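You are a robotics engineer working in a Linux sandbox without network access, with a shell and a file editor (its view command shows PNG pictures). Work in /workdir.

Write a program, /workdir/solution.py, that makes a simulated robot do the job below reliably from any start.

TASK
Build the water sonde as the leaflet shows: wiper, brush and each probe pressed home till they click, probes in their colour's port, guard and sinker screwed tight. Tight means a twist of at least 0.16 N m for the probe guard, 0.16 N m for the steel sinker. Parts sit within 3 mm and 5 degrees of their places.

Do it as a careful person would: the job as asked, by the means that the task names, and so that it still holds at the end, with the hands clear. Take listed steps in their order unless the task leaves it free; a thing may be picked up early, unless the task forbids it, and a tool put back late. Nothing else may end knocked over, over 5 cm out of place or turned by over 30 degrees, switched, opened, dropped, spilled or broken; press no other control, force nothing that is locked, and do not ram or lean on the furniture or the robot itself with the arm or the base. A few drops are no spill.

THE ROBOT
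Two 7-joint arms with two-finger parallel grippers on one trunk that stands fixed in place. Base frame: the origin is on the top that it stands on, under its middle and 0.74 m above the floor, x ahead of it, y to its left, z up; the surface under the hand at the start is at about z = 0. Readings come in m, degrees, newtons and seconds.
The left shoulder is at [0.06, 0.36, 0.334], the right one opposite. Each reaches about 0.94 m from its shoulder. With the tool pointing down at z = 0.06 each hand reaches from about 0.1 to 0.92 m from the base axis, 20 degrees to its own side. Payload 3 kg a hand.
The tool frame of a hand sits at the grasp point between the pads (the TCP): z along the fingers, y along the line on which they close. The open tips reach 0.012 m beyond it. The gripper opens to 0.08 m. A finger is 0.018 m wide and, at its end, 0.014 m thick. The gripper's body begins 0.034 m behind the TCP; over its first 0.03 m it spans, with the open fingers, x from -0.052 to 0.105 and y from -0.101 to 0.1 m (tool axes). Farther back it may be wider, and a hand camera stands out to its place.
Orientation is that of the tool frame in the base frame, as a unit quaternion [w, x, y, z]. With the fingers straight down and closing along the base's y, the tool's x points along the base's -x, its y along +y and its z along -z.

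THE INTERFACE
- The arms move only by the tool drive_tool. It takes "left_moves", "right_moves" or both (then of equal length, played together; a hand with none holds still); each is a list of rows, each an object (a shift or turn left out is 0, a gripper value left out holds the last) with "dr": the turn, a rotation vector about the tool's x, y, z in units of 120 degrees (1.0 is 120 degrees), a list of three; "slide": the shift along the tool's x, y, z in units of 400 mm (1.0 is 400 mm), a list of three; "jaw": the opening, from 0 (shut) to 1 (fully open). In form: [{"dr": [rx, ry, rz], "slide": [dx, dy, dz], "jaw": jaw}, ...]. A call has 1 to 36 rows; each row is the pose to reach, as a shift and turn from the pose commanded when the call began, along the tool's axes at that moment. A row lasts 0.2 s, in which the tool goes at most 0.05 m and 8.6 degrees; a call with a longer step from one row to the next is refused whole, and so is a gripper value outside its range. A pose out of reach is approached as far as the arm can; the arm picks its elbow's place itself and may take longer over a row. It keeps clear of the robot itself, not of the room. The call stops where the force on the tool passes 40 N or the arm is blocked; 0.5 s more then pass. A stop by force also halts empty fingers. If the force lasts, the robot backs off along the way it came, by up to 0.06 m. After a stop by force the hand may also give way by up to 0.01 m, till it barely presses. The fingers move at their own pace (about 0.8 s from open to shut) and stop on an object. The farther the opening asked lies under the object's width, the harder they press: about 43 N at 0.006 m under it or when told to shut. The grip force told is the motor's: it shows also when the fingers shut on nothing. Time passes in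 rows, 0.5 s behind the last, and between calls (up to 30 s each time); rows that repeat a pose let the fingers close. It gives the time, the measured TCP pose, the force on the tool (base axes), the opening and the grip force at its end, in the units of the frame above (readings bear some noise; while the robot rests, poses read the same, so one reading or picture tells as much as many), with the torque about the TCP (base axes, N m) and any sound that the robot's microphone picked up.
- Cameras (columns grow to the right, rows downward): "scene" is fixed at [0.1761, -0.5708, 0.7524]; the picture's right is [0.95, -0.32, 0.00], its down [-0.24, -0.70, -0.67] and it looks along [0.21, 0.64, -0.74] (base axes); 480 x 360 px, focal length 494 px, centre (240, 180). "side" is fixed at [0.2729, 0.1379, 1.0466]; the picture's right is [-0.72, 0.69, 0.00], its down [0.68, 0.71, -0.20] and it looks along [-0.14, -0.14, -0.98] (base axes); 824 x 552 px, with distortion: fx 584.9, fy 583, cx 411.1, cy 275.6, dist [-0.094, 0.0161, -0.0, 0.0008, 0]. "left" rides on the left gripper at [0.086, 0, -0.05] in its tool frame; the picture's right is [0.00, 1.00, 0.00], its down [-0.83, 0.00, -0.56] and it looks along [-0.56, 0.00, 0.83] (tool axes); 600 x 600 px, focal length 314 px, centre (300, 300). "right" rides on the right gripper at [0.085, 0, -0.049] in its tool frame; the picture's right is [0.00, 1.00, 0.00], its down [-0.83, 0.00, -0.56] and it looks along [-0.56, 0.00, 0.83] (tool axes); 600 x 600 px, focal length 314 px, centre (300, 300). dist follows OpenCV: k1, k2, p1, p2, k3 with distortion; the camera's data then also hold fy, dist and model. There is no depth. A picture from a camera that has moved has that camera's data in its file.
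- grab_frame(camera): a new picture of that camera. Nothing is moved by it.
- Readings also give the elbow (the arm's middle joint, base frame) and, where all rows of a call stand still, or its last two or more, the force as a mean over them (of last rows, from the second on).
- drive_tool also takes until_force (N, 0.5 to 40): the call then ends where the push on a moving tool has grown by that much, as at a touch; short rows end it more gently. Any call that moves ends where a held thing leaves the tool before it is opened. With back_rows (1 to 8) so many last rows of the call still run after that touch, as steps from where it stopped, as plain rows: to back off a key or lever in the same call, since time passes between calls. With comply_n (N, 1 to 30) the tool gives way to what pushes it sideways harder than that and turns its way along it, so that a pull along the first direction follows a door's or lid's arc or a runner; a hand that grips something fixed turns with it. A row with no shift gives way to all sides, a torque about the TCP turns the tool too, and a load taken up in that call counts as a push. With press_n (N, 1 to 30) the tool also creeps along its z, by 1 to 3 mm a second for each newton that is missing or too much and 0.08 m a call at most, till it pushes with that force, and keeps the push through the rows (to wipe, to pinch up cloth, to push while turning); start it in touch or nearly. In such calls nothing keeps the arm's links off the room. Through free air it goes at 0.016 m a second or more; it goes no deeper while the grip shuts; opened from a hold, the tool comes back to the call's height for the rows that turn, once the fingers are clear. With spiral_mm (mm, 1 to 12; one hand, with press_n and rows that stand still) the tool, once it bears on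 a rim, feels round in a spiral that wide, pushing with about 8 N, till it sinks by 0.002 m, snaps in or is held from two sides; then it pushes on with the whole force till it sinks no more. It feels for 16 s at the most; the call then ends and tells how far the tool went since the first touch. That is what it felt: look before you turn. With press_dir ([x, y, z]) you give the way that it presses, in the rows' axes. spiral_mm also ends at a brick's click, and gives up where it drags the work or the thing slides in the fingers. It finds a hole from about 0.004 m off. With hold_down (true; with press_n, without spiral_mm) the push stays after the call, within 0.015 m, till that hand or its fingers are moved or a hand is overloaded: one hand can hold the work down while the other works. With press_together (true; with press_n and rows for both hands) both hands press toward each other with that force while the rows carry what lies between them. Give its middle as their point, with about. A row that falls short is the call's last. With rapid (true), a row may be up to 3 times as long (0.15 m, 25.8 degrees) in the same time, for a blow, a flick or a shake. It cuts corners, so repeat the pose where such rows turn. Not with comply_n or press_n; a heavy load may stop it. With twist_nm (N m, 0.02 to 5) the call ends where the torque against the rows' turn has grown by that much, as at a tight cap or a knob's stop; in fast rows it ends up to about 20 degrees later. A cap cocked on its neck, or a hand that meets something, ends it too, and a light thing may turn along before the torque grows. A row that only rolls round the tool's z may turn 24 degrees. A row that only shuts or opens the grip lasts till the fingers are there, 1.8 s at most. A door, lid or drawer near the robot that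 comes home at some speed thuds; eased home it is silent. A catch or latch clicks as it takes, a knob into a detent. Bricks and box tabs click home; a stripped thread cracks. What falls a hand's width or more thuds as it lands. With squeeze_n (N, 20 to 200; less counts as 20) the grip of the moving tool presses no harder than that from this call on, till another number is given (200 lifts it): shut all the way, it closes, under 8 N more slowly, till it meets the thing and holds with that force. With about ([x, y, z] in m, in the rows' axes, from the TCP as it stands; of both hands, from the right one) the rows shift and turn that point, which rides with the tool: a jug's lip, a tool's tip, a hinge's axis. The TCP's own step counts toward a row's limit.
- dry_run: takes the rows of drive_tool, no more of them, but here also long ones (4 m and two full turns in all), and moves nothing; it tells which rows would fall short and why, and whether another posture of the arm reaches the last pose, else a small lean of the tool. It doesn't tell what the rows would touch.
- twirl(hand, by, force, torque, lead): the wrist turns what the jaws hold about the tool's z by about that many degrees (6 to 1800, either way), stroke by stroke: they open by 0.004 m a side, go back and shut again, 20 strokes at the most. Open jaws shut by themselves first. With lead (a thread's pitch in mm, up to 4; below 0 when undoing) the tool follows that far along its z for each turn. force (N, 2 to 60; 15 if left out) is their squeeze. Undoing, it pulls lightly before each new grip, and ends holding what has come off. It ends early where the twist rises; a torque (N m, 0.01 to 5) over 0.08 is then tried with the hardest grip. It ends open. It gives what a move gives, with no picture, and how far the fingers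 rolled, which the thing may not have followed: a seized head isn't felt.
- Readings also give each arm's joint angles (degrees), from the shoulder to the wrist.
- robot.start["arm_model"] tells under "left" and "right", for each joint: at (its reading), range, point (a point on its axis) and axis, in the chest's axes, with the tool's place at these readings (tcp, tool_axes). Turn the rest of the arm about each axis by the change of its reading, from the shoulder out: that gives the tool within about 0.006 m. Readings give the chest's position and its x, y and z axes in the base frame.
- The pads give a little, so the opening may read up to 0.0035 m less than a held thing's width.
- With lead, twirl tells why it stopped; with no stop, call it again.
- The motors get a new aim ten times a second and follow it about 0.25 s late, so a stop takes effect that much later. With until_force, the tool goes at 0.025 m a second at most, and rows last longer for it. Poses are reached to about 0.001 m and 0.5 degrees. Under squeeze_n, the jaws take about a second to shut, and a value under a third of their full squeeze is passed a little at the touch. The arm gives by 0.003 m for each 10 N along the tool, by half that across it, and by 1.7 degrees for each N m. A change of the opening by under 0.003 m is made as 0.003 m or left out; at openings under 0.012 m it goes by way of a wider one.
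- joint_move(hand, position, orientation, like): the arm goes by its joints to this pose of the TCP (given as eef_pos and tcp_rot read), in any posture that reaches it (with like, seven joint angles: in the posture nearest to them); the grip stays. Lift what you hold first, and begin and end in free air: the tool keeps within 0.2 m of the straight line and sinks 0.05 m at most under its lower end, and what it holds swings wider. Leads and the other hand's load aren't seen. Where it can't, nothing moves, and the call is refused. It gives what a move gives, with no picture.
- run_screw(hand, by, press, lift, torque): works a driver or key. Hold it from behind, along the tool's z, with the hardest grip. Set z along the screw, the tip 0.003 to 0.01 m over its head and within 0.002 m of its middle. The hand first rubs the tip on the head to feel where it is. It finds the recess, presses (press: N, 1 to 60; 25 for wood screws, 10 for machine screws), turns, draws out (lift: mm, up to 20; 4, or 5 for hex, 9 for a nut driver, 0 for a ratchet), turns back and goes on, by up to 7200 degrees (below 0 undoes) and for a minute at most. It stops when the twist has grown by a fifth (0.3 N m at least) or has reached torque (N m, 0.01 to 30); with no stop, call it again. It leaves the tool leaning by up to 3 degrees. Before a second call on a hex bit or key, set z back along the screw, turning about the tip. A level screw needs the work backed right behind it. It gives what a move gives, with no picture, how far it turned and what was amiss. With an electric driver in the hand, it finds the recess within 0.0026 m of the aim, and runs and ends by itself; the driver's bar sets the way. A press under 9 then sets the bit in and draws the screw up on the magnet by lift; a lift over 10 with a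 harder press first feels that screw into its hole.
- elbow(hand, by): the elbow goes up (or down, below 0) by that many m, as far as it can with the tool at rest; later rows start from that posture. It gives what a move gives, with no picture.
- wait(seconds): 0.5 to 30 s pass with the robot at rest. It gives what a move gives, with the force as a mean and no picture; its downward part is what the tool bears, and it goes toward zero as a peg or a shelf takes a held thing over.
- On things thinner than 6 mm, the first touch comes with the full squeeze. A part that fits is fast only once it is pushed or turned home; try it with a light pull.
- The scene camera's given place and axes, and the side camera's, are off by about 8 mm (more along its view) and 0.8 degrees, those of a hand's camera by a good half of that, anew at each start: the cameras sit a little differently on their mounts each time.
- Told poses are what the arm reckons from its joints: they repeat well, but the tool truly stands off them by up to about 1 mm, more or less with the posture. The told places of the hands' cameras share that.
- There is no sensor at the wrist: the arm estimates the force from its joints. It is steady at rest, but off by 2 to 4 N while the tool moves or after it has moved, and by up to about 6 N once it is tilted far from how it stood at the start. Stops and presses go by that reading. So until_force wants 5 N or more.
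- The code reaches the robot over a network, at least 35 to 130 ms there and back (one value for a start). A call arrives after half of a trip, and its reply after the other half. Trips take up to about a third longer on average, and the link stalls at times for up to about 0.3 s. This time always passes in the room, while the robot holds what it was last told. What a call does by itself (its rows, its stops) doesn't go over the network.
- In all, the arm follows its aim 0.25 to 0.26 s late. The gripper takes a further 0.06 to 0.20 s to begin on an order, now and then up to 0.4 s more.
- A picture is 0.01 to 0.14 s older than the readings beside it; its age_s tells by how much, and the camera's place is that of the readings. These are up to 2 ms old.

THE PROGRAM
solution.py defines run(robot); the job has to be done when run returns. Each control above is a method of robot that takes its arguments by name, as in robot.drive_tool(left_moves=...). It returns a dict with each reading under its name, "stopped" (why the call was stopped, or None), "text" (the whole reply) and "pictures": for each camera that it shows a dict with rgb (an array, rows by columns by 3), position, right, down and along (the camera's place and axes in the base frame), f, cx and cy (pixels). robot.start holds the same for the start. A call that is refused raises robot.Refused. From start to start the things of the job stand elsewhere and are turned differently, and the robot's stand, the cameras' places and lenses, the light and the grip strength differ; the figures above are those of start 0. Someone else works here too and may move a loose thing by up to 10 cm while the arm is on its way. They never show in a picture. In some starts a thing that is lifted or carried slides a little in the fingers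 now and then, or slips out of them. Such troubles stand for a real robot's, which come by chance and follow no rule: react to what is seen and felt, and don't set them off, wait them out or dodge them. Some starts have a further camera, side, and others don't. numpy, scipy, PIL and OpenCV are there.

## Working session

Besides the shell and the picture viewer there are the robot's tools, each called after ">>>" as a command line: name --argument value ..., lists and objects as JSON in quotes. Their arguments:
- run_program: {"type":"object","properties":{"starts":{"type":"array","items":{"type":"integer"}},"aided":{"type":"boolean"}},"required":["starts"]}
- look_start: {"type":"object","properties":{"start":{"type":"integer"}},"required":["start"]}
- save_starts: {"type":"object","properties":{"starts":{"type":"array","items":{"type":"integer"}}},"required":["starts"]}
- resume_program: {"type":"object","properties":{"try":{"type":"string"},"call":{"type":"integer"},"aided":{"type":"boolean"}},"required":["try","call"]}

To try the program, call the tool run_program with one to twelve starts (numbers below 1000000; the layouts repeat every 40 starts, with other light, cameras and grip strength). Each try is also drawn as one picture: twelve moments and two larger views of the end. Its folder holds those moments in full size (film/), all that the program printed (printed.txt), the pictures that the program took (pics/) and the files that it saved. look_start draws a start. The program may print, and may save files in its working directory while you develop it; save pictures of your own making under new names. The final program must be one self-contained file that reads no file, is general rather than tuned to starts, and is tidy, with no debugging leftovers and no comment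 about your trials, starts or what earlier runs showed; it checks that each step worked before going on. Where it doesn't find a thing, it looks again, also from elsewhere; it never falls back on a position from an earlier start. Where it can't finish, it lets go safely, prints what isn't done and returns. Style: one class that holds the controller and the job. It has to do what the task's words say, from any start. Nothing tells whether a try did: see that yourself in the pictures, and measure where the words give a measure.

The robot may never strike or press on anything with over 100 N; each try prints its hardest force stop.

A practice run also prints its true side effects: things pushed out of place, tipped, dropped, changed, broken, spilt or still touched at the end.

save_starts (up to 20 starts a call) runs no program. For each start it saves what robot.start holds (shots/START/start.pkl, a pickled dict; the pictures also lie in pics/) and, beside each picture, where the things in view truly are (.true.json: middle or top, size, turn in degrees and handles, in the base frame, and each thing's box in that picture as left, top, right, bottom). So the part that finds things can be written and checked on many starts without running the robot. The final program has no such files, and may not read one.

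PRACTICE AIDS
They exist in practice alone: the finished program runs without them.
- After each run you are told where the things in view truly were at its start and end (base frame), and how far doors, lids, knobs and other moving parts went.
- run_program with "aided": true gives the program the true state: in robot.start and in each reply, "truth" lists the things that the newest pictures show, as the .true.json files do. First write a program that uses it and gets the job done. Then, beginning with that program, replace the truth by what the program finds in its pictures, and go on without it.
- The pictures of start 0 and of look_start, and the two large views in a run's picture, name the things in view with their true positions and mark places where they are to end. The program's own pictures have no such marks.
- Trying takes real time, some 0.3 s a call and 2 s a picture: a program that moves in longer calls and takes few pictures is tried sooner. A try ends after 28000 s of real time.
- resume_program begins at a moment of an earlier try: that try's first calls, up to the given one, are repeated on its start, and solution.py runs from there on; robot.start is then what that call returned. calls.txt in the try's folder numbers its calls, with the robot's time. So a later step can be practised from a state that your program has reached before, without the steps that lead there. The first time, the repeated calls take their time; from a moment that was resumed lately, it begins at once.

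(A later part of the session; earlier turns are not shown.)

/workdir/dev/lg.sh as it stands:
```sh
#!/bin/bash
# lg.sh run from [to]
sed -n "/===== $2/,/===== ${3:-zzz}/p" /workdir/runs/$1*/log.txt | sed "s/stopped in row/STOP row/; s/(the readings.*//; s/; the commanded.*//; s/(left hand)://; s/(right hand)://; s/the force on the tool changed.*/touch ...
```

>>> run_program --starts '[215,216,217,218,219,222,224,229,233,235,237,246]' --aided true

```text
start 215: the program ran to its end; ended at 478 s after 262 calls; force stops 0; side effects: none; picture: runs/044_start215/film.png
truly, at the start (base frame, m): wiper motor middle [0.16, 0.164, 0.052], turned -109.0 degrees; acidity probe middle [0.223, 0.195, 0.047], turned -109.0 degrees; conductivity probe middle [0.193, 0.258, 0.047], turned -109.0 degrees; oxygen probe middle [0.207, 0.148, 0.047], turned -109.0 degrees; turbidity probe middle [0.176, 0.211, 0.047], turned -109.0 degrees; nitrate probe middle [0.24, 0.242, 0.047], turned -109.0 degrees; wiper brush middle [0.422, 0.165, 0.008], turned -144.0 degrees; probe guard middle [0.238, -0.19, 0.043], turned 122.0 degrees; steel sinker middle [0.441, -0.195, 0.011], turned 169.0 degrees; leaflet middle [0.609, 0.013, 0.133], turned -89.0 degrees; bleed knob middle [0.39, 0.46, 0.01], turned -90.0 degrees; vacuum gauge middle [0.4, 0.55, 0.017], turned -90.0 degrees; extraction cartridge middle [0.295, 0.441, 0.047], turned -90.0 degrees; extraction cartridge middle [0.295, 0.487, 0.047], turned -90.0 degrees; extraction cartridge middle [0.295, 0.533, 0.047], turned -90.0 degrees; extraction cartridge middle [0.295, 0.579, 0.047], turned -90.0 degrees
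truly, at the end (base frame, m): wiper motor middle [0.29, 0.001, 0.135], turned 15.0 degrees; acidity probe middle [0.223, 0.195, 0.047], turned -109.0 degrees; conductivity probe middle [0.281, -0.028, 0.13], turned -156.0 degrees; oxygen probe middle [0.166, 0.16, 0.029], turned -106.0 degrees; turbidity probe middle [0.176, 0.211, 0.047], turned -109.0 degrees; nitrate probe middle [0.24, 0.242, 0.047], turned -109.0 degrees; wiper brush middle [0.422, 0.165, 0.008], turned -144.0 degrees; probe guard middle [0.238, -0.19, 0.043], turned 122.0 degrees; steel sinker middle [0.441, -0.195, 0.011], turned 169.0 degrees; leaflet middle [0.604, 0.74, 0.133], turned -90.0 degrees; probe block middle [0.2, 0.203, 0.011], turned -109.0 degrees
Trouble with the yellow probe: it slipped out of the fingers
Trouble with the yellow probe: there is no way to take it
Trouble with the yellow probe: there is no way to take it
Trouble with the yellow probe: there is no way to take it
Trouble with the yellow probe: there is no way to take it
Trouble with the yellow probe: there is no way to take it
Trouble with the yellow probe: there is no way to take it
Trouble with the yellow probe: there is no way to take it
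Trouble with the yellow probe: there is no way to take it
Trouble with the yellow probe: there is no way to take it
Stopped (yellow probe: there is no way to take it). Not built in: yellow probe, green probe, blue probe, purple probe, brush, guard, sinker
time 477.6

start 216: the program ran to its end; ended at 584 s after 350 calls; force stops 0; side effects: none; picture: runs/044_start216/film.png
truly, at the start (base frame, m): wiper motor middle [0.371, 0.162, 0.052], turned -74.0 degrees; acidity probe middle [0.405, 0.224, 0.047], turned -74.0 degrees; conductivity probe middle [0.343, 0.258, 0.047], turned -74.0 degrees; oxygen probe middle [0.419, 0.176, 0.047], turned -74.0 degrees; turbidity probe middle [0.357, 0.21, 0.047], turned -74.0 degrees; nitrate probe middle [0.391, 0.272, 0.047], turned -74.0 degrees; wiper brush middle [0.414, 0.053, 0.008], turned -155.0 degrees; probe guard middle [0.32, -0.17, 0.043], turned 40.0 degrees; steel sinker middle [0.195, -0.246, 0.011], turned 168.0 degrees; leaflet middle [0.606, -0.096, 0.133], turned -88.0 degrees; bleed knob middle [0.39, 0.46, 0.01], turned -90.0 degrees; vacuum gauge middle [0.4, 0.55, 0.017], turned -90.0 degrees; extraction cartridge middle [0.295, 0.441, 0.047], turned -90.0 degrees; extraction cartridge middle [0.295, 0.487, 0.047], turned -90.0 degrees; extraction cartridge middle [0.295, 0.533, 0.047], turned -90.0 degrees; extraction cartridge middle [0.295, 0.579, 0.047], turned -90.0 degrees
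truly, at the end (base frame, m): wiper motor middle [0.291, 0.0, 0.135], turned -91.0 degrees; acidity probe middle [0.26, 0.0, 0.13], turned 161.0 degrees; conductivity probe middle [0.281, -0.028, 0.13], turned -153.0 degrees; oxygen probe middle [0.312, -0.017, 0.13], turned 165.0 degrees; turbidity probe middle [0.313, 0.017, 0.13], turned 143.0 degrees; nitrate probe middle [0.281, 0.027, 0.13], turned -102.0 degrees; wiper brush middle [0.291, 0.001, 0.176], turned -90.0 degrees; probe guard middle [0.29, 0.0, 0.161], turned 87.0 degrees; steel sinker middle [0.29, 0.0, 0.225], turned 179.0 degrees
The sonde is built.
time 583.5

start 217: the program ran to its end; ended at 564 s after 322 calls; force stops 0; side effects: none; picture: runs/044_start217/film.png
truly, at the start (base frame, m): wiper motor middle [0.245, 0.138, 0.052], turned -68.0 degrees; acidity probe middle [0.272, 0.203, 0.047], turned -68.0 degrees; conductivity probe middle [0.207, 0.231, 0.047], turned -68.0 degrees; oxygen probe middle [0.291, 0.157, 0.047], turned -68.0 degrees; turbidity probe middle [0.226, 0.184, 0.047], turned -68.0 degrees; nitrate probe middle [0.253, 0.25, 0.047], turned -68.0 degrees; wiper brush middle [0.414, -0.239, 0.008], turned -171.0 degrees; probe guard middle [0.218, -0.135, 0.043], turned -52.0 degrees; steel sinker middle [0.526, -0.181, 0.011], turned 99.0 degrees; leaflet middle [0.511, 0.105, 0.133], turned -76.0 degrees; probe block middle [0.249, 0.194, 0.011], turned -68.0 degrees; bleed knob middle [0.39, 0.46, 0.01], turned -90.0 degrees; extraction cartridge middle [0.295, 0.441, 0.047], turned -90.0 degrees; extraction cartridge middle [0.295, 0.487, 0.047], turned -90.0 degrees; flow valve middle [0.245, 0.441, 0.025], turned -90.0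 degrees; vacuum gauge middle [0.4, 0.55, 0.017], turned -90.0 degrees
truly, at the end (base frame, m): wiper motor middle [0.29, 0.0, 0.135], turned 26.0 degrees; acidity probe middle [0.261, 0.0, 0.13], turned -1.0 degrees; conductivity probe middle [0.281, -0.028, 0.13], turned -140.0 degrees; oxygen probe middle [0.313, -0.017, 0.13], turned 139.0 degrees; turbidity probe middle [0.313, 0.017, 0.13], turned 128.0 degrees; nitrate probe middle [0.281, 0.027, 0.13], turned -96.0 degrees; wiper brush middle [0.29, 0.0, 0.176], turned -90.0 degrees; probe guard middle [0.29, 0.0, 0.161], turned 52.0 degrees; steel sinker middle [0.29, 0.0, 0.225], turned -25.0 degrees; leaflet middle [0.511, 0.105, 0.133], turned -76.0 degrees
Trouble with the brush: it is not where it was
The sonde is built.
time 563.6

start 218: the program ran to its end; ended at 570 s after 336 calls; force stops 0; side effects: none; picture: runs/044_start218/film.png
truly, at the start (base frame, m): wiper motor middle [0.238, 0.196, 0.052], turned -102.0 degrees; acidity probe middle [0.298, 0.235, 0.047], turned -102.0 degrees; conductivity probe middle [0.26, 0.294, 0.047], turned -102.0 degrees; oxygen probe middle [0.287, 0.186, 0.047], turned -102.0 degrees; turbidity probe middle [0.249, 0.245, 0.047], turned -102.0 degrees; nitrate probe middle [0.308, 0.284, 0.047], turned -102.0 degrees; wiper brush middle [0.4, 0.022, 0.008], turned 126.0 degrees; probe guard middle [0.254, -0.135, 0.043], turned -65.0 degrees; steel sinker middle [0.364, -0.272, 0.011], turned -179.0 degrees; leaflet middle [0.589, -0.005, 0.133], turned -89.0 degrees; bleed knob middle [0.39, 0.46, 0.01], turned -90.0 degrees; vacuum gauge middle [0.4, 0.55, 0.017], turned -90.0 degrees; extraction cartridge middle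 [0.295, 0.441, 0.047], turned -90.0 degrees; extraction cartridge middle [0.295, 0.487, 0.047], turned -90.0 degrees; extraction cartridge middle [0.295, 0.533, 0.047], turned -90.0 degrees; extraction cartridge middle [0.295, 0.579, 0.047], turned -90.0 degrees
truly, at the end (base frame, m): wiper motor middle [0.29, 0.0, 0.135], turned -138.0 degrees; acidity probe middle [0.261, 0.0, 0.13], turned 171.0 degrees; conductivity probe middle [0.281, -0.028, 0.13], turned -147.0 degrees; oxygen probe middle [0.313, -0.017, 0.13], turned -30.0 degrees; turbidity probe middle [0.314, 0.017, 0.13], turned -47.0 degrees; nitrate probe middle [0.281, 0.028, 0.13], turned -111.0 degrees; wiper brush middle [0.291, 0.0, 0.176], turned 89.0 degrees; probe guard middle [0.29, 0.0, 0.161], turned 38.0 degrees; steel sinker middle [0.29, 0.0, 0.225], turned 52.0 degrees
Trouble with the brush: it is not where it was
The sonde is built.
time 570.0

start 219: the program ran to its end; ended at 866 s after 489 calls; force stops 0; side effects: none; picture: runs/044_start219/film.png
truly, at the start (base frame, m): wiper motor middle [0.271, 0.109, 0.052], turned -93.0 degrees; acidity probe middle [0.324, 0.157, 0.047], turned -93.0 degrees; conductivity probe middle [0.276, 0.209, 0.047], turned -93.0 degrees; oxygen probe middle [0.321, 0.107, 0.047], turned -93.0 degrees; turbidity probe middle [0.274, 0.159, 0.047], turned -93.0 degrees; nitrate probe middle [0.326, 0.207, 0.047], turned -93.0 degrees; wiper brush middle [0.174, 0.08, 0.008], turned 34.0 degrees; probe guard middle [0.142, -0.094, 0.043], turned -85.0 degrees; steel sinker middle [0.423, -0.287, 0.011], turned -17.0 degrees; leaflet middle [0.552, 0.103, 0.133], turned -82.0 degrees; bleed knob middle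 [0.39, 0.46, 0.01], turned -90.0 degrees; extraction cartridge middle [0.295, 0.441, 0.047], turned -90.0 degrees
truly, at the end (base frame, m): wiper motor middle [0.29, 0.0, 0.135], turned -120.0 degrees; acidity probe middle [0.26, 0.0, 0.13], turned -4.0 degrees; conductivity probe middle [0.281, -0.028, 0.13], turned 173.0 degrees; oxygen probe middle [0.314, -0.017, 0.13], turned 167.0 degrees; turbidity probe middle [0.313, 0.017, 0.13], turned 113.0 degrees; nitrate probe middle [0.281, 0.027, 0.13], turned 14.0 degrees; wiper brush middle [0.289, 0.0, 0.176], turned -90.0 degrees; probe guard middle [0.29, 0.0, 0.161], turned -113.0 degrees; steel sinker middle [0.29, 0.0, 0.225], turned -130.0 degrees; leaflet middle [0.604, 0.74, 0.133], turned -90.0 degrees
Trouble with the red probe: it slipped out of the fingers
Trouble with the guard: it slipped out of the fingers
The sonde is built.
time 866.0

start 222: the program ran to its end; ended at 945 s after 441 calls; force stops 0; side effects: none; picture: runs/044_start222/film.png
truly, at the start (base frame, m): wiper motor middle [0.377, 0.077, 0.052], turned -93.0 degrees; acidity probe middle [0.429, 0.124, 0.047], turned -93.0 degrees; conductivity probe middle [0.382, 0.177, 0.047], turned -93.0 degrees; oxygen probe middle [0.426, 0.074, 0.047], turned -93.0 degrees; turbidity probe middle [0.379, 0.127, 0.047], turned -93.0 degrees; nitrate probe middle [0.432, 0.174, 0.047], turned -93.0 degrees; wiper brush middle [0.208, -0.013, 0.008], turned 107.0 degrees; probe guard middle [0.394, -0.123, 0.043], turned -1.0 degrees; steel sinker middle [0.231, -0.128, 0.011], turned 1.0 degrees; leaflet middle [0.604, -0.038, 0.133], turned -91.0 degrees; bleed knob middle [0.39, 0.46, 0.01], turned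 -90.0 degrees; probe block middle [0.404, 0.126, 0.011], turned -93.0 degrees; extraction cartridge middle [0.295, 0.441, 0.047], turned -90.0 degrees; vacuum gauge middle [0.4, 0.55, 0.017], turned -90.0 degrees; extraction cartridge middle [0.295, 0.487, 0.047], turned -90.0 degrees; extraction cartridge middle [0.295, 0.533, 0.047], turned -90.0 degrees
truly, at the end (base frame, m): wiper motor middle [0.29, 0.0, 0.135], turned -76.0 degrees; acidity probe middle [0.261, 0.0, 0.13], turned 158.0 degrees; conductivity probe middle [0.281, -0.028, 0.13], turned -157.0 degrees; oxygen probe middle [0.313, -0.018, 0.13], turned -22.0 degrees; turbidity probe middle [0.314, 0.017, 0.13], turned -40.0 degrees; nitrate probe middle [0.281, 0.028, 0.13], turned 179.0 degrees; wiper brush middle [0.217, -0.008, 0.008], turned 102.0 degrees; probe guard middle [0.394, -0.123, 0.043], turned -1.0 degrees; steel sinker middle [0.23, -0.221, 0.011], turned -149.0 degrees; leaflet middle [0.604, 0.74, 0.133], turned -90.0 degrees
Trouble with the brush: the hand met something on its way down
Trouble with the brush: the fingers missed it
Trouble with the brush: there is no way to take it
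Trouble with the brush: there is no way to take it
Trouble with the brush: the hand met something on its way down
Trouble with the brush: the fingers missed it
Trouble with the brush: the fingers missed it
Trouble with the brush: there is no way to take it
Trouble with the brush: there is no way to take it
Trouble with the brush: there is no way to take it
Stopped (brush: there is no way to take it). Not built in: brush, guard, sinker
time 945.3

start 224: the program ran to its end; ended at 609 s after 333 calls; force stops 0; side effects: none; picture: runs/044_start224/film.png
truly, at the start (base frame, m): wiper motor middle [0.305, 0.205, 0.052], turned -81.0 degrees; acidity probe middle [0.346, 0.263, 0.047], turned -81.0 degrees; conductivity probe middle [0.289, 0.304, 0.047], turned -81.0 degrees; oxygen probe middle [0.355, 0.213, 0.047], turned -81.0 degrees; turbidity probe middle [0.297, 0.255, 0.047], turned -81.0 degrees; nitrate probe middle [0.338, 0.312, 0.047], turned -81.0 degrees; wiper brush middle [0.52, -0.253, 0.008], turned 133.0 degrees; probe guard middle [0.193, 0.096, 0.043], turned 92.0 degrees; steel sinker middle [0.31, -0.096, 0.011], turned 133.0 degrees; leaflet middle [0.548, 0.103, 0.133], turned -104.0 degrees; extraction cartridge middle [0.295, 0.441, 0.047], turned -90.0 degrees; bleed knob middle [0.39, 0.46, 0.01], turned -90.0 degrees; extraction cartridge middle [0.295, 0.487, 0.047], turned -90.0 degrees; vacuum gauge middle [0.4, 0.55, 0.017], turned -90.0 degrees; probe block middle [0.322, 0.259, 0.011], turned -81.0 degrees; extraction cartridge middle [0.295, 0.533, 0.047], turned -90.0 degrees
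truly, at the end (base frame, m): wiper motor middle [0.29, 0.0, 0.135], turned 178.0 degrees; acidity probe middle [0.262, 0.0, 0.13], turned 150.0 degrees; conductivity probe middle [0.281, -0.028, 0.13], turned -74.0 degrees; oxygen probe middle [0.314, -0.017, 0.13], turned 150.0 degrees; turbidity probe middle [0.314, 0.017, 0.13], turned -47.0 degrees; nitrate probe middle [0.281, 0.027, 0.13], turned 29.0 degrees; wiper brush middle [0.291, 0.0, 0.176], turned -91.0 degrees; probe guard middle [0.29, 0.0, 0.161], turned -54.0 degrees; steel sinker middle [0.29, 0.0, 0.225], turned -109.0 degrees
The sonde is built.
time 609.3

start 229: the program ran to its end; ended at 738 s after 395 calls; force stops 1, the hardest at 40 N; side effects: none; picture: runs/044_start229/film.png
truly, at the start (base frame, m): wiper motor middle [0.223, 0.043, 0.052], turned -122.0 degrees; acidity probe middle [0.292, 0.06, 0.047], turned -122.0 degrees; conductivity probe middle [0.275, 0.129, 0.047], turned -122.0 degrees; oxygen probe middle [0.265, 0.017, 0.047], turned -122.0 degrees; turbidity probe middle [0.249, 0.086, 0.047], turned -122.0 degrees; nitrate probe middle [0.318, 0.102, 0.047], turned -122.0 degrees; wiper brush middle [0.395, -0.026, 0.008], turned -74.0 degrees; probe guard middle [0.296, -0.352, 0.043], turned -57.0 degrees; steel sinker middle [0.127, -0.088, 0.011], turned -85.0 degrees; leaflet middle [0.523, -0.043, 0.133], turned -90.0 degrees; bleed knob middle [0.39, 0.36, 0.01], turned -90.0 degrees; vacuum gauge middle [0.4, 0.45, 0.017], turned -90.0 degrees; extraction cartridge middle [0.295, 0.341, 0.047], turned -90.0 degrees; extraction cartridge middle [0.295, 0.387, 0.047], turned -90.0 degrees; extraction cartridge middle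 [0.295, 0.433, 0.047], turned -90.0 degrees; extraction cartridge middle [0.295, 0.479, 0.047], turned -90.0 degrees
truly, at the end (base frame, m): wiper motor middle [0.29, -0.1, 0.135], turned -86.0 degrees; acidity probe middle [0.287, 0.044, 0.029], turned 161.0 degrees; conductivity probe middle [0.281, -0.128, 0.13], turned -157.0 degrees; oxygen probe middle [0.312, -0.117, 0.13], turned -20.0 degrees; turbidity probe middle [0.313, -0.083, 0.13], turned 139.0 degrees; nitrate probe middle [0.318, 0.102, 0.047], turned -122.0 degrees; wiper brush middle [0.191, -0.219, 0.008], turned -157.0 degrees; probe guard middle [0.296, -0.352, 0.043], turned -57.0 degrees; steel sinker middle [0.127, -0.088, 0.011], turned -85.0 degrees; leaflet middle [0.523, -0.043, 0.133], turned -90.0 degrees; probe block middle [0.27, 0.073, 0.011], turned -122.0 degrees
Trouble with the blue probe: it did not click home
Trouble with the blue probe: there is no way to take it
Trouble with the blue probe: there is no way to take it
Trouble with the blue probe: there is no way to take it
Trouble with the blue probe: there is no way to take it
Trouble with the blue probe: there is no way to take it
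Trouble with the blue probe: there is no way to take it
Trouble with the blue probe: there is no way to take it
Trouble with the blue probe: there is no way to take it
Trouble with the blue probe: there is no way to take it
Stopped (blue probe: there is no way to take it). Not built in: blue probe, purple probe, brush, guard, sinker
time 737.7

start 233: the program ran to its end; ended at 774 s after 412 calls; force stops 0; side effects: none; picture: runs/044_start233/film.png
truly, at the start (base frame, m): wiper motor middle [0.16, 0.065, 0.052], turned -58.0 degrees; acidity probe middle [0.176, 0.133, 0.047], turned -58.0 degrees; conductivity probe middle [0.107, 0.149, 0.047], turned -58.0 degrees; oxygen probe middle [0.202, 0.091, 0.047], turned -58.0 degrees; turbidity probe middle [0.133, 0.107, 0.047], turned -58.0 degrees; nitrate probe middle [0.15, 0.176, 0.047], turned -58.0 degrees; wiper brush middle [0.371, -0.271, 0.008], turned -91.0 degrees; probe guard middle [0.269, -0.24, 0.043], turned 130.0 degrees; steel sinker middle [0.47, -0.389, 0.011], turned -104.0 degrees; leaflet middle [0.494, 0.028, 0.133], turned -88.0 degrees
truly, at the end (base frame, m): wiper motor middle [0.29, -0.1, 0.135], turned -5.0 degrees; acidity probe middle [0.261, -0.1, 0.13], turned 168.0 degrees; conductivity probe middle [0.281, -0.127, 0.13], turned 15.0 degrees; oxygen probe middle [0.314, -0.117, 0.13], turned -29.0 degrees; turbidity probe middle [0.314, -0.083, 0.13], turned 133.0 degrees; nitrate probe middle [0.281, -0.072, 0.13], turned 97.0 degrees; wiper brush middle [0.29, -0.099, 0.176], turned -90.0 degrees; probe guard middle [0.29, -0.1, 0.161], turned -62.0 degrees; steel sinker middle [0.29, -0.1, 0.225], turned -27.0 degrees; leaflet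 middle [0.604, 0.64, 0.133], turned -90.0 degrees; leaflet middle [0.494, 0.028, 0.133], turned -88.0 degrees
Trouble with the green probe: it slipped out of the fingers
The sonde is built.
time 773.7

start 235: the program ran to its end; ended at 626 s after 348 calls; force stops 0; side effects: none; picture: runs/044_start235/film.png
truly, at the start (base frame, m): wiper motor middle [0.227, 0.158, 0.052], turned -96.0 degrees; acidity probe middle [0.282, 0.203, 0.047], turned -96.0 degrees; conductivity probe middle [0.237, 0.258, 0.047], turned -96.0 degrees; oxygen probe middle [0.277, 0.153, 0.047], turned -96.0 degrees; turbidity probe middle [0.232, 0.208, 0.047], turned -96.0 degrees; nitrate probe middle [0.287, 0.253, 0.047], turned -96.0 degrees; wiper brush middle [0.433, -0.334, 0.008], turned 50.0 degrees; probe guard middle [0.1, -0.18, 0.043], turned -43.0 degrees; steel sinker middle [0.394, -0.118, 0.011], turned -128.0 degrees; leaflet middle [0.577, 0.026, 0.133], turned -82.0 degrees; extraction cartridge middle [0.295, 0.441, 0.047], turned -90.0 degrees; bleed knob middle [0.39, 0.46, 0.01], turned -90.0 degrees; probe block middle [0.257, 0.206, 0.011], turned -96.0 degrees; extraction cartridge middle [0.295, 0.487, 0.047], turned -90.0 degrees; flow valve middle [0.245, 0.441, 0.025], turned -90.0 degrees; vacuum gauge middle [0.4, 0.55, 0.017], turned -90.0 degrees
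truly, at the end (base frame, m): wiper motor middle [0.29, 0.0, 0.135], turned -124.0 degrees; acidity probe middle [0.262, -0.001, 0.13], turned 177.0 degrees; conductivity probe middle [0.281, -0.028, 0.13], turned -161.0 degrees; oxygen probe middle [0.313, -0.017, 0.13], turned -26.0 degrees; turbidity probe middle [0.313, 0.017, 0.13], turned 136.0 degrees; nitrate probe middle [0.281, 0.027, 0.13], turned 7.0 degrees; wiper brush middle [0.291, -0.001, 0.176], turned 90.0 degrees; probe guard middle [0.29, 0.0, 0.161], turned -15.0 degrees; steel sinker middle [0.29, 0.0, 0.225], turned -165.0 degrees; leaflet middle [0.604, 0.74, 0.133], turned -90.0 degrees
Trouble with the guard: the fingers missed it
The sonde is built.
time 626.3

start 237: the program ran to its end; ended at 688 s after 390 calls; force stops 1, the hardest at 40 N; side effects: none; picture: runs/044_start237/film.png
truly, at the start (base frame, m): wiper motor middle [0.279, 0.132, 0.052], turned -117.0 degrees; acidity probe middle [0.346, 0.154, 0.047], turned -117.0 degrees; conductivity probe middle [0.324, 0.222, 0.047], turned -117.0 degrees; oxygen probe middle [0.324, 0.11, 0.047], turned -117.0 degrees; turbidity probe middle [0.302, 0.177, 0.047], turned -117.0 degrees; nitrate probe middle [0.369, 0.199, 0.047], turned -117.0 degrees; wiper brush middle [0.391, -0.09, 0.008], turned 145.0 degrees; probe guard middle [0.203, -0.124, 0.043], turned 144.0 degrees; steel sinker middle [0.322, -0.217, 0.011], turned -80.0 degrees; leaflet middle [0.579, 0.01, 0.133], turned -86.0 degrees; probe block middle [0.324, 0.166, 0.011], turned -117.0 degrees; extraction cartridge middle [0.295, 0.441, 0.047], turned -90.0 degrees; bleed knob middle [0.39, 0.46, 0.01], turned -90.0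 degrees; extraction cartridge middle [0.295, 0.487, 0.047], turned -90.0 degrees; flow valve middle [0.245, 0.441, 0.025], turned -90.0 degrees; vacuum gauge middle [0.4, 0.55, 0.017], turned -90.0 degrees
truly, at the end (base frame, m): wiper motor middle [0.29, 0.0, 0.135], turned -125.0 degrees; acidity probe middle [0.261, 0.0, 0.13], turned -16.0 degrees; conductivity probe middle [0.281, -0.028, 0.13], turned -152.0 degrees; oxygen probe middle [0.314, -0.017, 0.13], turned 145.0 degrees; turbidity probe middle [0.314, 0.017, 0.13], turned -53.0 degrees; nitrate probe middle [0.281, 0.028, 0.13], turned -125.0 degrees; wiper brush middle [0.29, 0.0, 0.176], turned 90.0 degrees; probe guard middle [0.29, 0.0, 0.161], turned -36.0 degrees; steel sinker middle [0.29, 0.0, 0.225], turned 139.0 degrees
Trouble with the sinker: it slipped out of the fingers
The sonde is built.
time 688.4

start 246: the program ran to its end; ended at 587 s after 306 calls; force stops 0; side effects: none; picture: runs/044_start246/film.png
truly, at the start (base frame, m): wiper motor middle [0.259, 0.1, 0.052], turned -110.0 degrees; acidity probe middle [0.323, 0.13, 0.047], turned -110.0 degrees; conductivity probe middle [0.293, 0.194, 0.047], turned -110.0 degrees; oxygen probe middle [0.306, 0.083, 0.047], turned -110.0 degrees; turbidity probe middle [0.276, 0.147, 0.047], turned -110.0 degrees; nitrate probe middle [0.34, 0.177, 0.047], turned -110.0 degrees; wiper brush middle [0.323, -0.185, 0.008], turned 162.0 degrees; probe guard middle [0.223, -0.332, 0.043], turned -3.0 degrees; steel sinker middle [0.135, -0.025, 0.011], turned 33.0 degrees; leaflet middle [0.527, 0.017, 0.133], turned -99.0 degrees; bleed knob middle [0.34, 0.41, 0.01], turned -90.0 degrees;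 probe block middle [0.3, 0.138, 0.011], turned -110.0 degrees; extraction cartridge middle [0.245, 0.391, 0.047], turned -90.0 degrees; vacuum gauge middle [0.35, 0.5, 0.017], turned -90.0 degrees; extraction cartridge middle [0.245, 0.437, 0.047], turned -90.0 degrees; extraction cartridge middle [0.245, 0.483, 0.047], turned -90.0 degrees
truly, at the end (base frame, m): wiper motor middle [0.24, -0.049, 0.135], turned -119.0 degrees; acidity probe middle [0.21, -0.05, 0.13], turned 156.0 degrees; conductivity probe middle [0.231, -0.078, 0.13], turned -156.0 degrees; oxygen probe middle [0.263, -0.067, 0.13], turned 148.0 degrees; turbidity probe middle [0.263, -0.033, 0.13], turned 131.0 degrees; nitrate probe middle [0.231, -0.023, 0.13], turned -136.0 degrees; wiper brush middle [0.239, -0.049, 0.176], turned -90.0 degrees; probe guard middle [0.24, -0.05, 0.161], turned -139.0 degrees; steel sinker middle [0.24, -0.05, 0.225], turned -97.0 degrees
The sonde is built.
time 586.9
```

```bash
cd /workdir; W=190 dev/lg.sh 044_start229 blue | head -120
```

```text
===== blue probe after call 125
plan blue probe 0 left tilt 0 w 0.014 skew 0 cost 3.2 7.3s
  #126 t241.6 r 6  p[0.3134 -0.0845 0.4506] F[0 -1 0] Tz-0.25 g0.022 q[38 -34 7 134 4 80 -8]
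  #127 t244.9 r JM  p[0.4133 -0.6765 0.4674] F[-0 -1 0] Tz-0.09 g0.022 q[32 -38 -56 115 -31 86 -2]
  #128 t245.8 l 1  p[0.4129 0.6773 0.4496] F[0 1 1] Tz-0.02 g0.022 q[32 -38 -57 118 -31 84 -2]
  #129 t248.6 l JM  p[0.2907 0.0591 0.4495] F[1 1 -0] Tz-0.20 g0.022 q[32 -34 16 133 9 80 -77]
  #131 t252.0 l 12  p[0.2917 0.0605 0.1168] F[1 1 -1] Tz-0.08 g0.03 q[29 -2 24 160 2 21 -68]
hover blue probe #132 r0.94 d [-0.7 -0.6  0. ] err[-0.7 -1.2 0.0] yaw 0.0 true -122.0 tilt 0
  #133 t254.1 l 6 {uf: 8} p[0.2905 0.0582 0.0952] F[0 1 1] Tz0.04 g0.03 q[28 4 23 160 -5 17 -64]
  #134 t256.3 l 8 {uf: 8} p[0.2893 0.0593 0.0664] F[-1 -1 -0] Tz-0.08 g0.03 q[31 10 18 159 -15 12 -57]
  #135 t257.5 l 1  p[0.2896 0.0593 0.0665] F[1 -0 0] Tz0.02 g0.014 q[30 10 19 159 -14 13 -57]
  #136 t259.3 l 2  p[0.2907 0.0590 0.1161] F[2 0 0] Tz-0.12 g0.014 q[26 -1 26 160 2 22 -69]
  #138 t264.7 l 18  p[0.2581 -0.0999 0.2586] F[1 1 -0] Tz-0.03 g0.014 q[30 -4 37 134 2 49 52]
  #139 t266.3 l 5 {uf: 7} p[0.2600 -0.1009 0.2410] F[-0 1 -0] Tz0.04 g0.014 q[30 -1 37 134 1 46 54]
  #140 t270.5 l 18 {uf: 7} p[0.2604 -0.1005 0.1699] F[0 1 1] Tz0.06 g0.014 q[31 8 35 137 -7 36 60]
  #141 t272.0 l 7 {uf: 7} p[0.2599 -0.1001 0.1615] F[1 0 0] Tz0.04 g0.014 q[31 10 34 137 -9 36 61] STOP row 5  touch
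  #142 t273.4 l 4 {press_n: 12} p[0.2600 -0.1000 0.1615] F[0 2 12] Tz0.02 g0.014 q[31 10 34 137 -9 36 61]
held blue probe #143 r0.74 d [ 5.4 -1.4  0.3] err[2.9 -1.5 0.1] yaw 107.9 true -14.0 tilt 1
  #144 t274.4 l 1  p[0.2597 -0.0997 0.1643] F[1 0 0] Tz-0.10 g0.014 q[31 9 35 137 -9 36 61]
  #145 t275.2 l 1  p[0.2596 -0.0991 0.1669] F[0 1 -0] Tz0.03 g0.014 q[29 10 36 135 -2 40 55]
  #146 t276.6 l 5 {uf: 7} p[0.2601 -0.0996 0.1612] F[-0 0 0] Tz0.01 g0.014 q[30 11 36 135 -3 39 55] STOP row 3  touch
  #147 t278.0 l 4 {press_n: 12} p[0.2603 -0.0996 0.1612] F[-1 0 12] Tz-0.04 g0.014 q[29 11 36 135 -3 39 55]
  #148 t278.8 l 1  p[0.2592 -0.0992 0.1643] F[2 2 -1] Tz-0.15 g0.014 q[29 10 36 135 -3 40 55]
  #149 t279.6 l 1  p[0.2608 -0.0996 0.1671] F[0 1 -0] Tz-0.02 g0.014 q[30 10 36 135 -4 39 56]
  #150 t280.9 l 5 {uf: 7} p[0.2610 -0.0998 0.1614] F[1 2 1] Tz-0.03 g0.014 q[30 11 35 135 -5 39 57] STOP row 3  touch
  #151 t282.3 l 4 {press_n: 12} p[0.2610 -0.1000 0.1614] F[0 4 13] Tz-0.03 g0.014 q[30 11 35 135 -5 39 57]
  #152 t283.1 l 1  p[0.2598 -0.0991 0.1647] F[0 2 0] Tz-0.09 g0.014 q[30 10 35 135 -5 39 56]
  #153 t283.9 l 1  p[0.2603 -0.0995 0.1671] F[-0 -0 -1] Tz0.06 g0.014 q[29 11 36 133 -0 43 53]
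  #154 t285.2 l 6 {uf: 7} p[0.2606 -0.0996 0.1609] F[1 1 1] Tz0.00 g0.014 q[29 12 36 133 -1 42 53] STOP row 4  touch
  #155 t286.6 l 4 {press_n: 12} p[0.2609 -0.0995 0.1609] F[0 1 12] Tz0.02 g0.014 q[29 12 36 133 -1 42 53]
  #156 t287.4 l 1  p[0.2599 -0.0993 0.1648] F[-0 2 -1] Tz-0.16 g0.014 q[29 11 36 133 -0 42 53]
  #157 t288.3 l 1  p[0.2604 -0.0977 0.1672] F[1 0 -0] Tz-0.09 g0.014 q[30 10 36 135 -3 40 55]
  #158 t289.6 l 5 {uf: 7} p[0.2608 -0.0978 0.1611] F[1 1 1] Tz-0.04 g0.014 q[30 11 35 135 -4 39 56] STOP row 3  touch
  #159 t291.0 l 4 {press_n: 12} p[0.2611 -0.0983 0.1611] F[-1 3 12] Tz0.01 g0.014 q[30 11 35 135 -4 39 56]
  #160 t291.8 l 1  p[0.2606 -0.0979 0.1649] F[0 2 -0] Tz0.01 g0.014 q[30 10 35 135 -3 39 55]
  #161 t292.6 l 1  p[0.2598 -0.0975 0.1674] F[0 2 -0] Tz0.07 g0.014 q[29 10 36 134 -1 41 53]
  #162 t294.1 l 6 {uf: 7} p[0.2610 -0.0982 0.1609] F[0 2 2] Tz0.00 g0.014 q[29 11 36 134 -2 41 54] STOP row 4  touch
  #163 t295.5 l 4 {press_n: 12} p[0.2610 -0.0983 0.1609] F[0 3 11] Tz0.01 g0.014 q[29 11 36 134 -2 40 54]
  #164 t296.3 l 1  p[0.2603 -0.0978 0.1648] F[-0 1 0] Tz0.01 g0.014 q[29 11 36 134 -1 41 53]
  #165 t297.1 l 1  p[0.2598 -0.1008 0.1668] F[0 0 0] Tz-0.01 g0.014 q[30 10 35 134 -3 40 55]
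  #166 t298.5 l 6 {uf: 7} p[0.2601 -0.1008 0.1609] F[-0 1 1] Tz-0.07 g0.014 q[30 11 35 135 -4 39 56] STOP row 4  touch
  #167 t299.9 l 4 {press_n: 12} p[0.2601 -0.1009 0.1609] F[0 2 11] Tz-0.06 g0.014 q[30 11 35 134 -4 39 56]
  #168 t300.7 l 1  p[0.2590 -0.1005 0.1649] F[0 1 0] Tz0.03 g0.014 q[30 10 35 135 -3 40 56]
  #169 t301.5 l 1  p[0.2600 -0.1014 0.1670] F[-0 0 -2] Tz0.01 g0.014 q[30 11 36 134 -1 41 54]
  #170 t302.9 l 5 {uf: 7} p[0.2606 -0.1014 0.1607] F[1 0 1] Tz0.01 g0.014 q[30 12 35 134 -2 41 54] STOP row 4  touch
  #171 t304.3 l 4 {press_n: 12} p[0.2606 -0.1016 0.1607] F[1 2 11] Tz0.00 g0.014 q[30 12 35 134 -2 41 54]
  #172 t305.1 l 1  p[0.2594 -0.1011 0.1643] F[0 2 -1] Tz-0.02 g0.014 q[30 11 36 134 -2 41 54]
  #173 t306.0 l 1  p[0.2603 -0.0996 0.1677] F[-0 1 -1] Tz0.03 g0.014 q[31 9 34 136 -6 38 59]
  #174 t307.3 l 5 {uf: 7} p[0.2606 -0.1001 0.1608] F[0 2 0] Tz0.03 g0.014 q[32 10 34 136 -7 37 59] STOP row 4  touch
  #175 t308.7 l 4 {press_n: 12} p[0.2608 -0.1000 0.1608] F[-1 2 11] Tz0.05 g0.014 q[32 10 34 136 -7 37 59]
  #176 t309.5 l 1  p[0.2597 -0.0994 0.1637] F[0 0 0] Tz-0.02 g0.014 q[31 10 34 136 -7 37 59]
  #177 t310.7 l 2  p[0.2604 -0.0993 0.1676] F[-0 -0 -1] Tz-0.02 g0.014 q[28 12 36 132 2 44 51]
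  #178 t312.6 l 5 {uf: 7} p[0.2599 -0.0994 0.1499] F[-0 1 0] Tz0.04 g0.014 q[29 14 35 133 0 42 52] STOP row 5  touch
  #179 t314.8 l 8 {press_n: 30} p[0.2628 -0.1007 0.1489] F[1 3 32] Tz-0.16 g0.014 q[29 14 35 132 -0 42 52]
  #180 t315.6 l 1  p[0.2631 -0.1006 0.1488] F[0 1 31] Tz-0.15 g0.014 q[29 14 35 132 0 42 52]
  #181 t316.4 l 1  p[0.2636 -0.1006 0.1482] F[1 2 33] Tz-0.11 g0.014 q[29 14 35 132 -0 41 52]
  #182 t317.2 l 1  p[0.2644 -0.1005 0.1480] F[3 2 35] Tz-0.11 g0.014 q[29 15 35 132 -0 41 52]
  #183 t318.0 l 1  p[0.2655 -0.1008 0.1474] F[4 2 36] Tz0.00 g0.014 q[29 15 35 132 -0 41 52]
  #184 t318.8 l 1  p[0.2657 -0.1007 0.1474] F[3 1 38] Tz-0.01 g0.014 q[29 15 35 133 -0 41 52]
  #185 t319.8 l 1  p[0.2657 -0.1007 0.1471] F[1 1 3] Tz-0.12 g0.014 q[29 15 35 133 -0 41 52] STOP row 1  the force on the tool passed its limit at 40 N 
  #186 t321.8 l 6 {press_n: 2} p[0.2657 -0.1006 0.1471] F[0 0 1] Tz-0.11 g0.014 q[29 15 35 133 -0 41 52]
RECOVER
  #187 t323.0 l 3  p[0.2652 -0.1006 0.2469] F[1 0 -2] Tz-0.05 g0.014 q[27 2 37 129 8 55 47]
  #189 t328.5 l 20  p[0.2911 0.0590 0.1166] F[-1 1 0] Tz-0.01 g0.014 q[27 0 27 156 -16 30 -42]
  #190 t331.7 l 30 {uf: 6} p[0.2909 0.0582 0.0740] F[1 2 1] Tz0.02 g0.014 q[28 10 23 154 -30 25 -32] STOP row 13  touch
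  #191 t332.7 l 19 {uf: 6} p[0.2910 0.0582 0.0739] F[0 0 2] Tz-0.03 g0.014 q[28 10 23 154 -30 25 -32] STOP row 2  touch
  #192 t333.7 l 19 {uf: 6} p[0.2910 0.0581 0.0739] F[-0 1 -0] Tz-0.02 g0.014 q[28 10 23 154 -30 25 -32] STOP row 2  touch
  #193 t334.9 l 3 {press_n: 2} p[0.2910 0.0580 0.0738] F[-0 2 3] Tz-0.02 g0.014 q[28 10 23 154 -30 25 -32]
note blue probe [0.2909 0.0581 0.0173] err[-3.2 -8.0 -3.7] yaw 9.0 true -117.0 tilt 21
  #194 t335.9 l 1  p[0.2910 0.0581 0.0726] F[-0 1 -0] Tz0.00 g0.0218 q[28 10 23 154 -30 25 -32]
  #195 t337.6 l 5  p[0.2880 0.0517 0.1678] F[-0 1 -0] Tz-0.06 g0.0218 q[29 -9 28 155 -6 39 -50]
  #197 t341.2 l 11  p[0.2208 0.0031 0.3294] F[0 1 -1] Tz-0.04 g0.0796 q[30 -25 32 139 14 73 0]
  #200 t343.8 l 8  p[0.3621 0.1134 0.3296] F[-1 0 0] Tz0.03 g0.0796 q[20 -23 18 140 5 72 -17]
find purple probe [198, 201] r0.73 err[-1.2 -0.6 0.0] yaw 0.0 true -122.0 tilt 0
note blue probe [0.2804 0.0311 0.01  ] err[-6.6 -12.9 18.0] yaw 0.0 true 161.0 tilt 90
note purple probe [0.3169 0.1014 0.01  ] err[-1.1 -0.6 0.0] yaw 0.0 true -122.0 tilt 0
find blue probe [198, 201] r0.88 err[-1.2 -1.0 -0.1] yaw -109.1 true 161.0 tilt 90
note blue probe [0.2979 0.078  0.0289] err[-1.2 -1.0 -0.1] yaw -109.1 true 161.0 tilt 90
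  #203 t351.3 l 22  p[0.3126 0.0328 0.1540] F[0 1 1] Tz-0.06 g0.0796 q[41 -3 12 153 0 30 -153]
  #204 t352.7 l 4  p[0.3023 0.0288 0.1389] F[0 1 0] Tz-0.02 g0.0796 q[42 -1 12 154 1 27 -167]
  #207 t356.5 l 14  p[0.3034 0.0572 0.1386] F[-1 1 -0] Tz0.01 g0.0796 q[37 -4 14 158 3 26 -91]
  #210 t361.8 l 22  p[0.2634 0.0433 0.1393] F[1 1 -1] Tz0.07 g0.0796 q[29 -7 30 160 8 26 52]
find blue probe [205, 208, 211] r0.33 err[4.5 5.6 18.0] yaw 0.0 true 161.0 tilt 90
find blue probe [205, 208, 211] r0.93 err[-4.4 -10.0 -0.1] yaw 70.4 true 161.0 tilt 90
hover blue probe #205 r0.93 d [0.5 0.4 0. ] err[-1.0 -0.5 -0.1] yaw -109.6 true 161.0 tilt 90
held blue probe #205 r0.60 d [-9.4  4.2 -5.8] err[1.7 -0.8 10.0] yaw 1.5 true 161.0 tilt 90
held blue probe #205 r0.93 d [-0.1 -0.2 -0.1] err[-4.5 -10.2 -0.4] yaw 70.5 true 161.0 tilt 90
held blue probe #205 r0.93 d [ 0.1 -0.1  0.3] err[-1.0 -0.7 -0.3] yaw -109.7 true 161.0 tilt 90
held blue probe #205 r0.93 d [-0.1 -0.1 -0.3] err[-1.1 -0.7 -0.2] yaw -109.8 true 161.0 tilt 90
held blue probe #205 r0.93 d [-0.5 -0.8  0.3] err[-4.6 -10.2 -0.5] yaw 70.3 true 161.0 tilt 90
note blue probe [0.2984 0.0783 0.0289] err[-1.0 -0.5 -0.1] yaw -109.6 true 161.0 tilt 90
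find brush [198, 201] r0.82 err[-1.6 -1.2 -0.3] yaw 105.8 true -74.0 tilt 0
note brush [ 0.3934 -0.0272  0.    ] err[-1.6 -1.2 -0.3] yaw 105.8 true -74.0 tilt 0
find sinker [198, 201] r0.62 err[-1.0 -0.3 0.0] yaw 0.0 true -85.0 tilt 0
note sinker [ 0.126  -0.0883  0.    ] err[-1.0 -0.3 0.0] yaw 0.0 true -85.0 tilt 0
plan blue probe 0 None 0.8s
plan blue probe 4 None 5.6s
  #213 t374.3 l 10  p[0.3246 -0.0858 0.3307] F[-0 1 -1] Tz-0.06 g0.0796 q[30 1 29 116 1 73 9]
  #216 t376.9 l 8  p[0.4620 0.0315 0.3293] F[0 -0 -1] Tz-0.10 g0.0796 q[20 1 20 116 -2 72 -9]
find brush [214, 217] r0.85 err[-1.7 -0.5 -0.3] yaw 105.8 true -74.0 tilt 0
note brush [ 0.3933 -0.0265  0.    ] err[-1.7 -0.5 -0.3] yaw 105.8 true -74.0 tilt 0
plan brush 2 left tilt 0 w 0.013 skew 0 cost 9.6 4.2s
  #219 t384.4 l 10  p[0.3921 -0.0267 0.0649] F[-1 1 -1] Tz0.01 g0.0796 q[31 24 16 134 -15 24 46]
hover brush #220 r0.89 d [0.  0.4 0. ] err[-1.7 -0.2 -0.3] yaw 106.2 true -74.0 tilt 0
  #221 t386.4 l 6 {uf: 8} p[0.3930 -0.0266 0.0450] F[-1 1 1] Tz0.01 g0.0796 q[33 27 14 133 -17 22 48]
  #222 t388.6 l 8 {uf: 8} p[0.3937 -0.0262 0.0142] F[0 0 -1] Tz0.02 g0.0796 q[35 31 11 132 -19 18 49]
  #223 t390.2 l 1  p[0.3938 -0.0259 0.0143] F[-1 0 -0] Tz-0.09 g0.014 q[36 31 11 132 -20 18 50]
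  #224 t391.2 l 2  p[0.3935 -0.0249 0.0641] F[0 1 -0] Tz-0.04 g0.014 q[32 24 15 134 -16 23 47]
  #226 t397.1 l 22  p[0.2174 -0.2046 0.2044] F[0 0 -1] Tz-0.06 g0.014 q[35 20 41 118 -18 47 -49]
  #227 t399.1 l 7  p[0.1901 -0.2209 0.0640] F[1 0 0] Tz-0.07 g0.014 q[45 38 32 115 -34 36 -50]
  #228 t402.7 l 17 {uf: 6} p[0.1908 -0.2202 0.0142] F[-0 2 1] Tz0.03 g0.014 q[48 44 28 113 -38 32 -48] STOP row 15  touch
  #229 t403.9 l 3 {press_n: 2} p[0.1899 -0.2198 0.0144] F[0 -0 2] Tz0.04 g0.014 q[48 44 28 113 -38 32 -48]
note brush [ 0.1903 -0.2196  0.0001] err[-0.7 -0.6 -0.1] yaw -30.1 true -157.0 tilt 0
  #230 t405.4 l 1  p[0.1898 -0.2197 0.0133] F[0 -0 -0] Tz-0.02 g0.0212 q[48 44 28 113 -38 32 -48]
  #231 t407.1 l 5  p[0.1900 -0.2191 0.1085] F[-1 0 -0] Tz-0.09 g0.0212 q[42 33 36 117 -30 39 -53]
  #233 t410.8 l 13  p[0.2205 -0.2403 0.3300] F[0 2 1] Tz0.04 g0.0796 q[52 25 28 85 -11 87 4]
  #236 t412.8 l 5  p[0.2784 -0.2005 0.3292] F[0 0 1] Tz0.01 g0.0796 q[45 17 27 97 -9 78 -3]
find brush [234, 237] r0.87 err[-1.9 -1.0 -0.3] yaw 23.4 true -157.0 tilt 0
note brush [ 0.1891 -0.22    0.    ] err[-1.9 -1.0 -0.3] yaw 23.4 true -157.0 tilt 0
find sinker [234, 237] r0.62 err[-0.6 -0.3 0.0] yaw 0.0 true -85.0 tilt 0
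```

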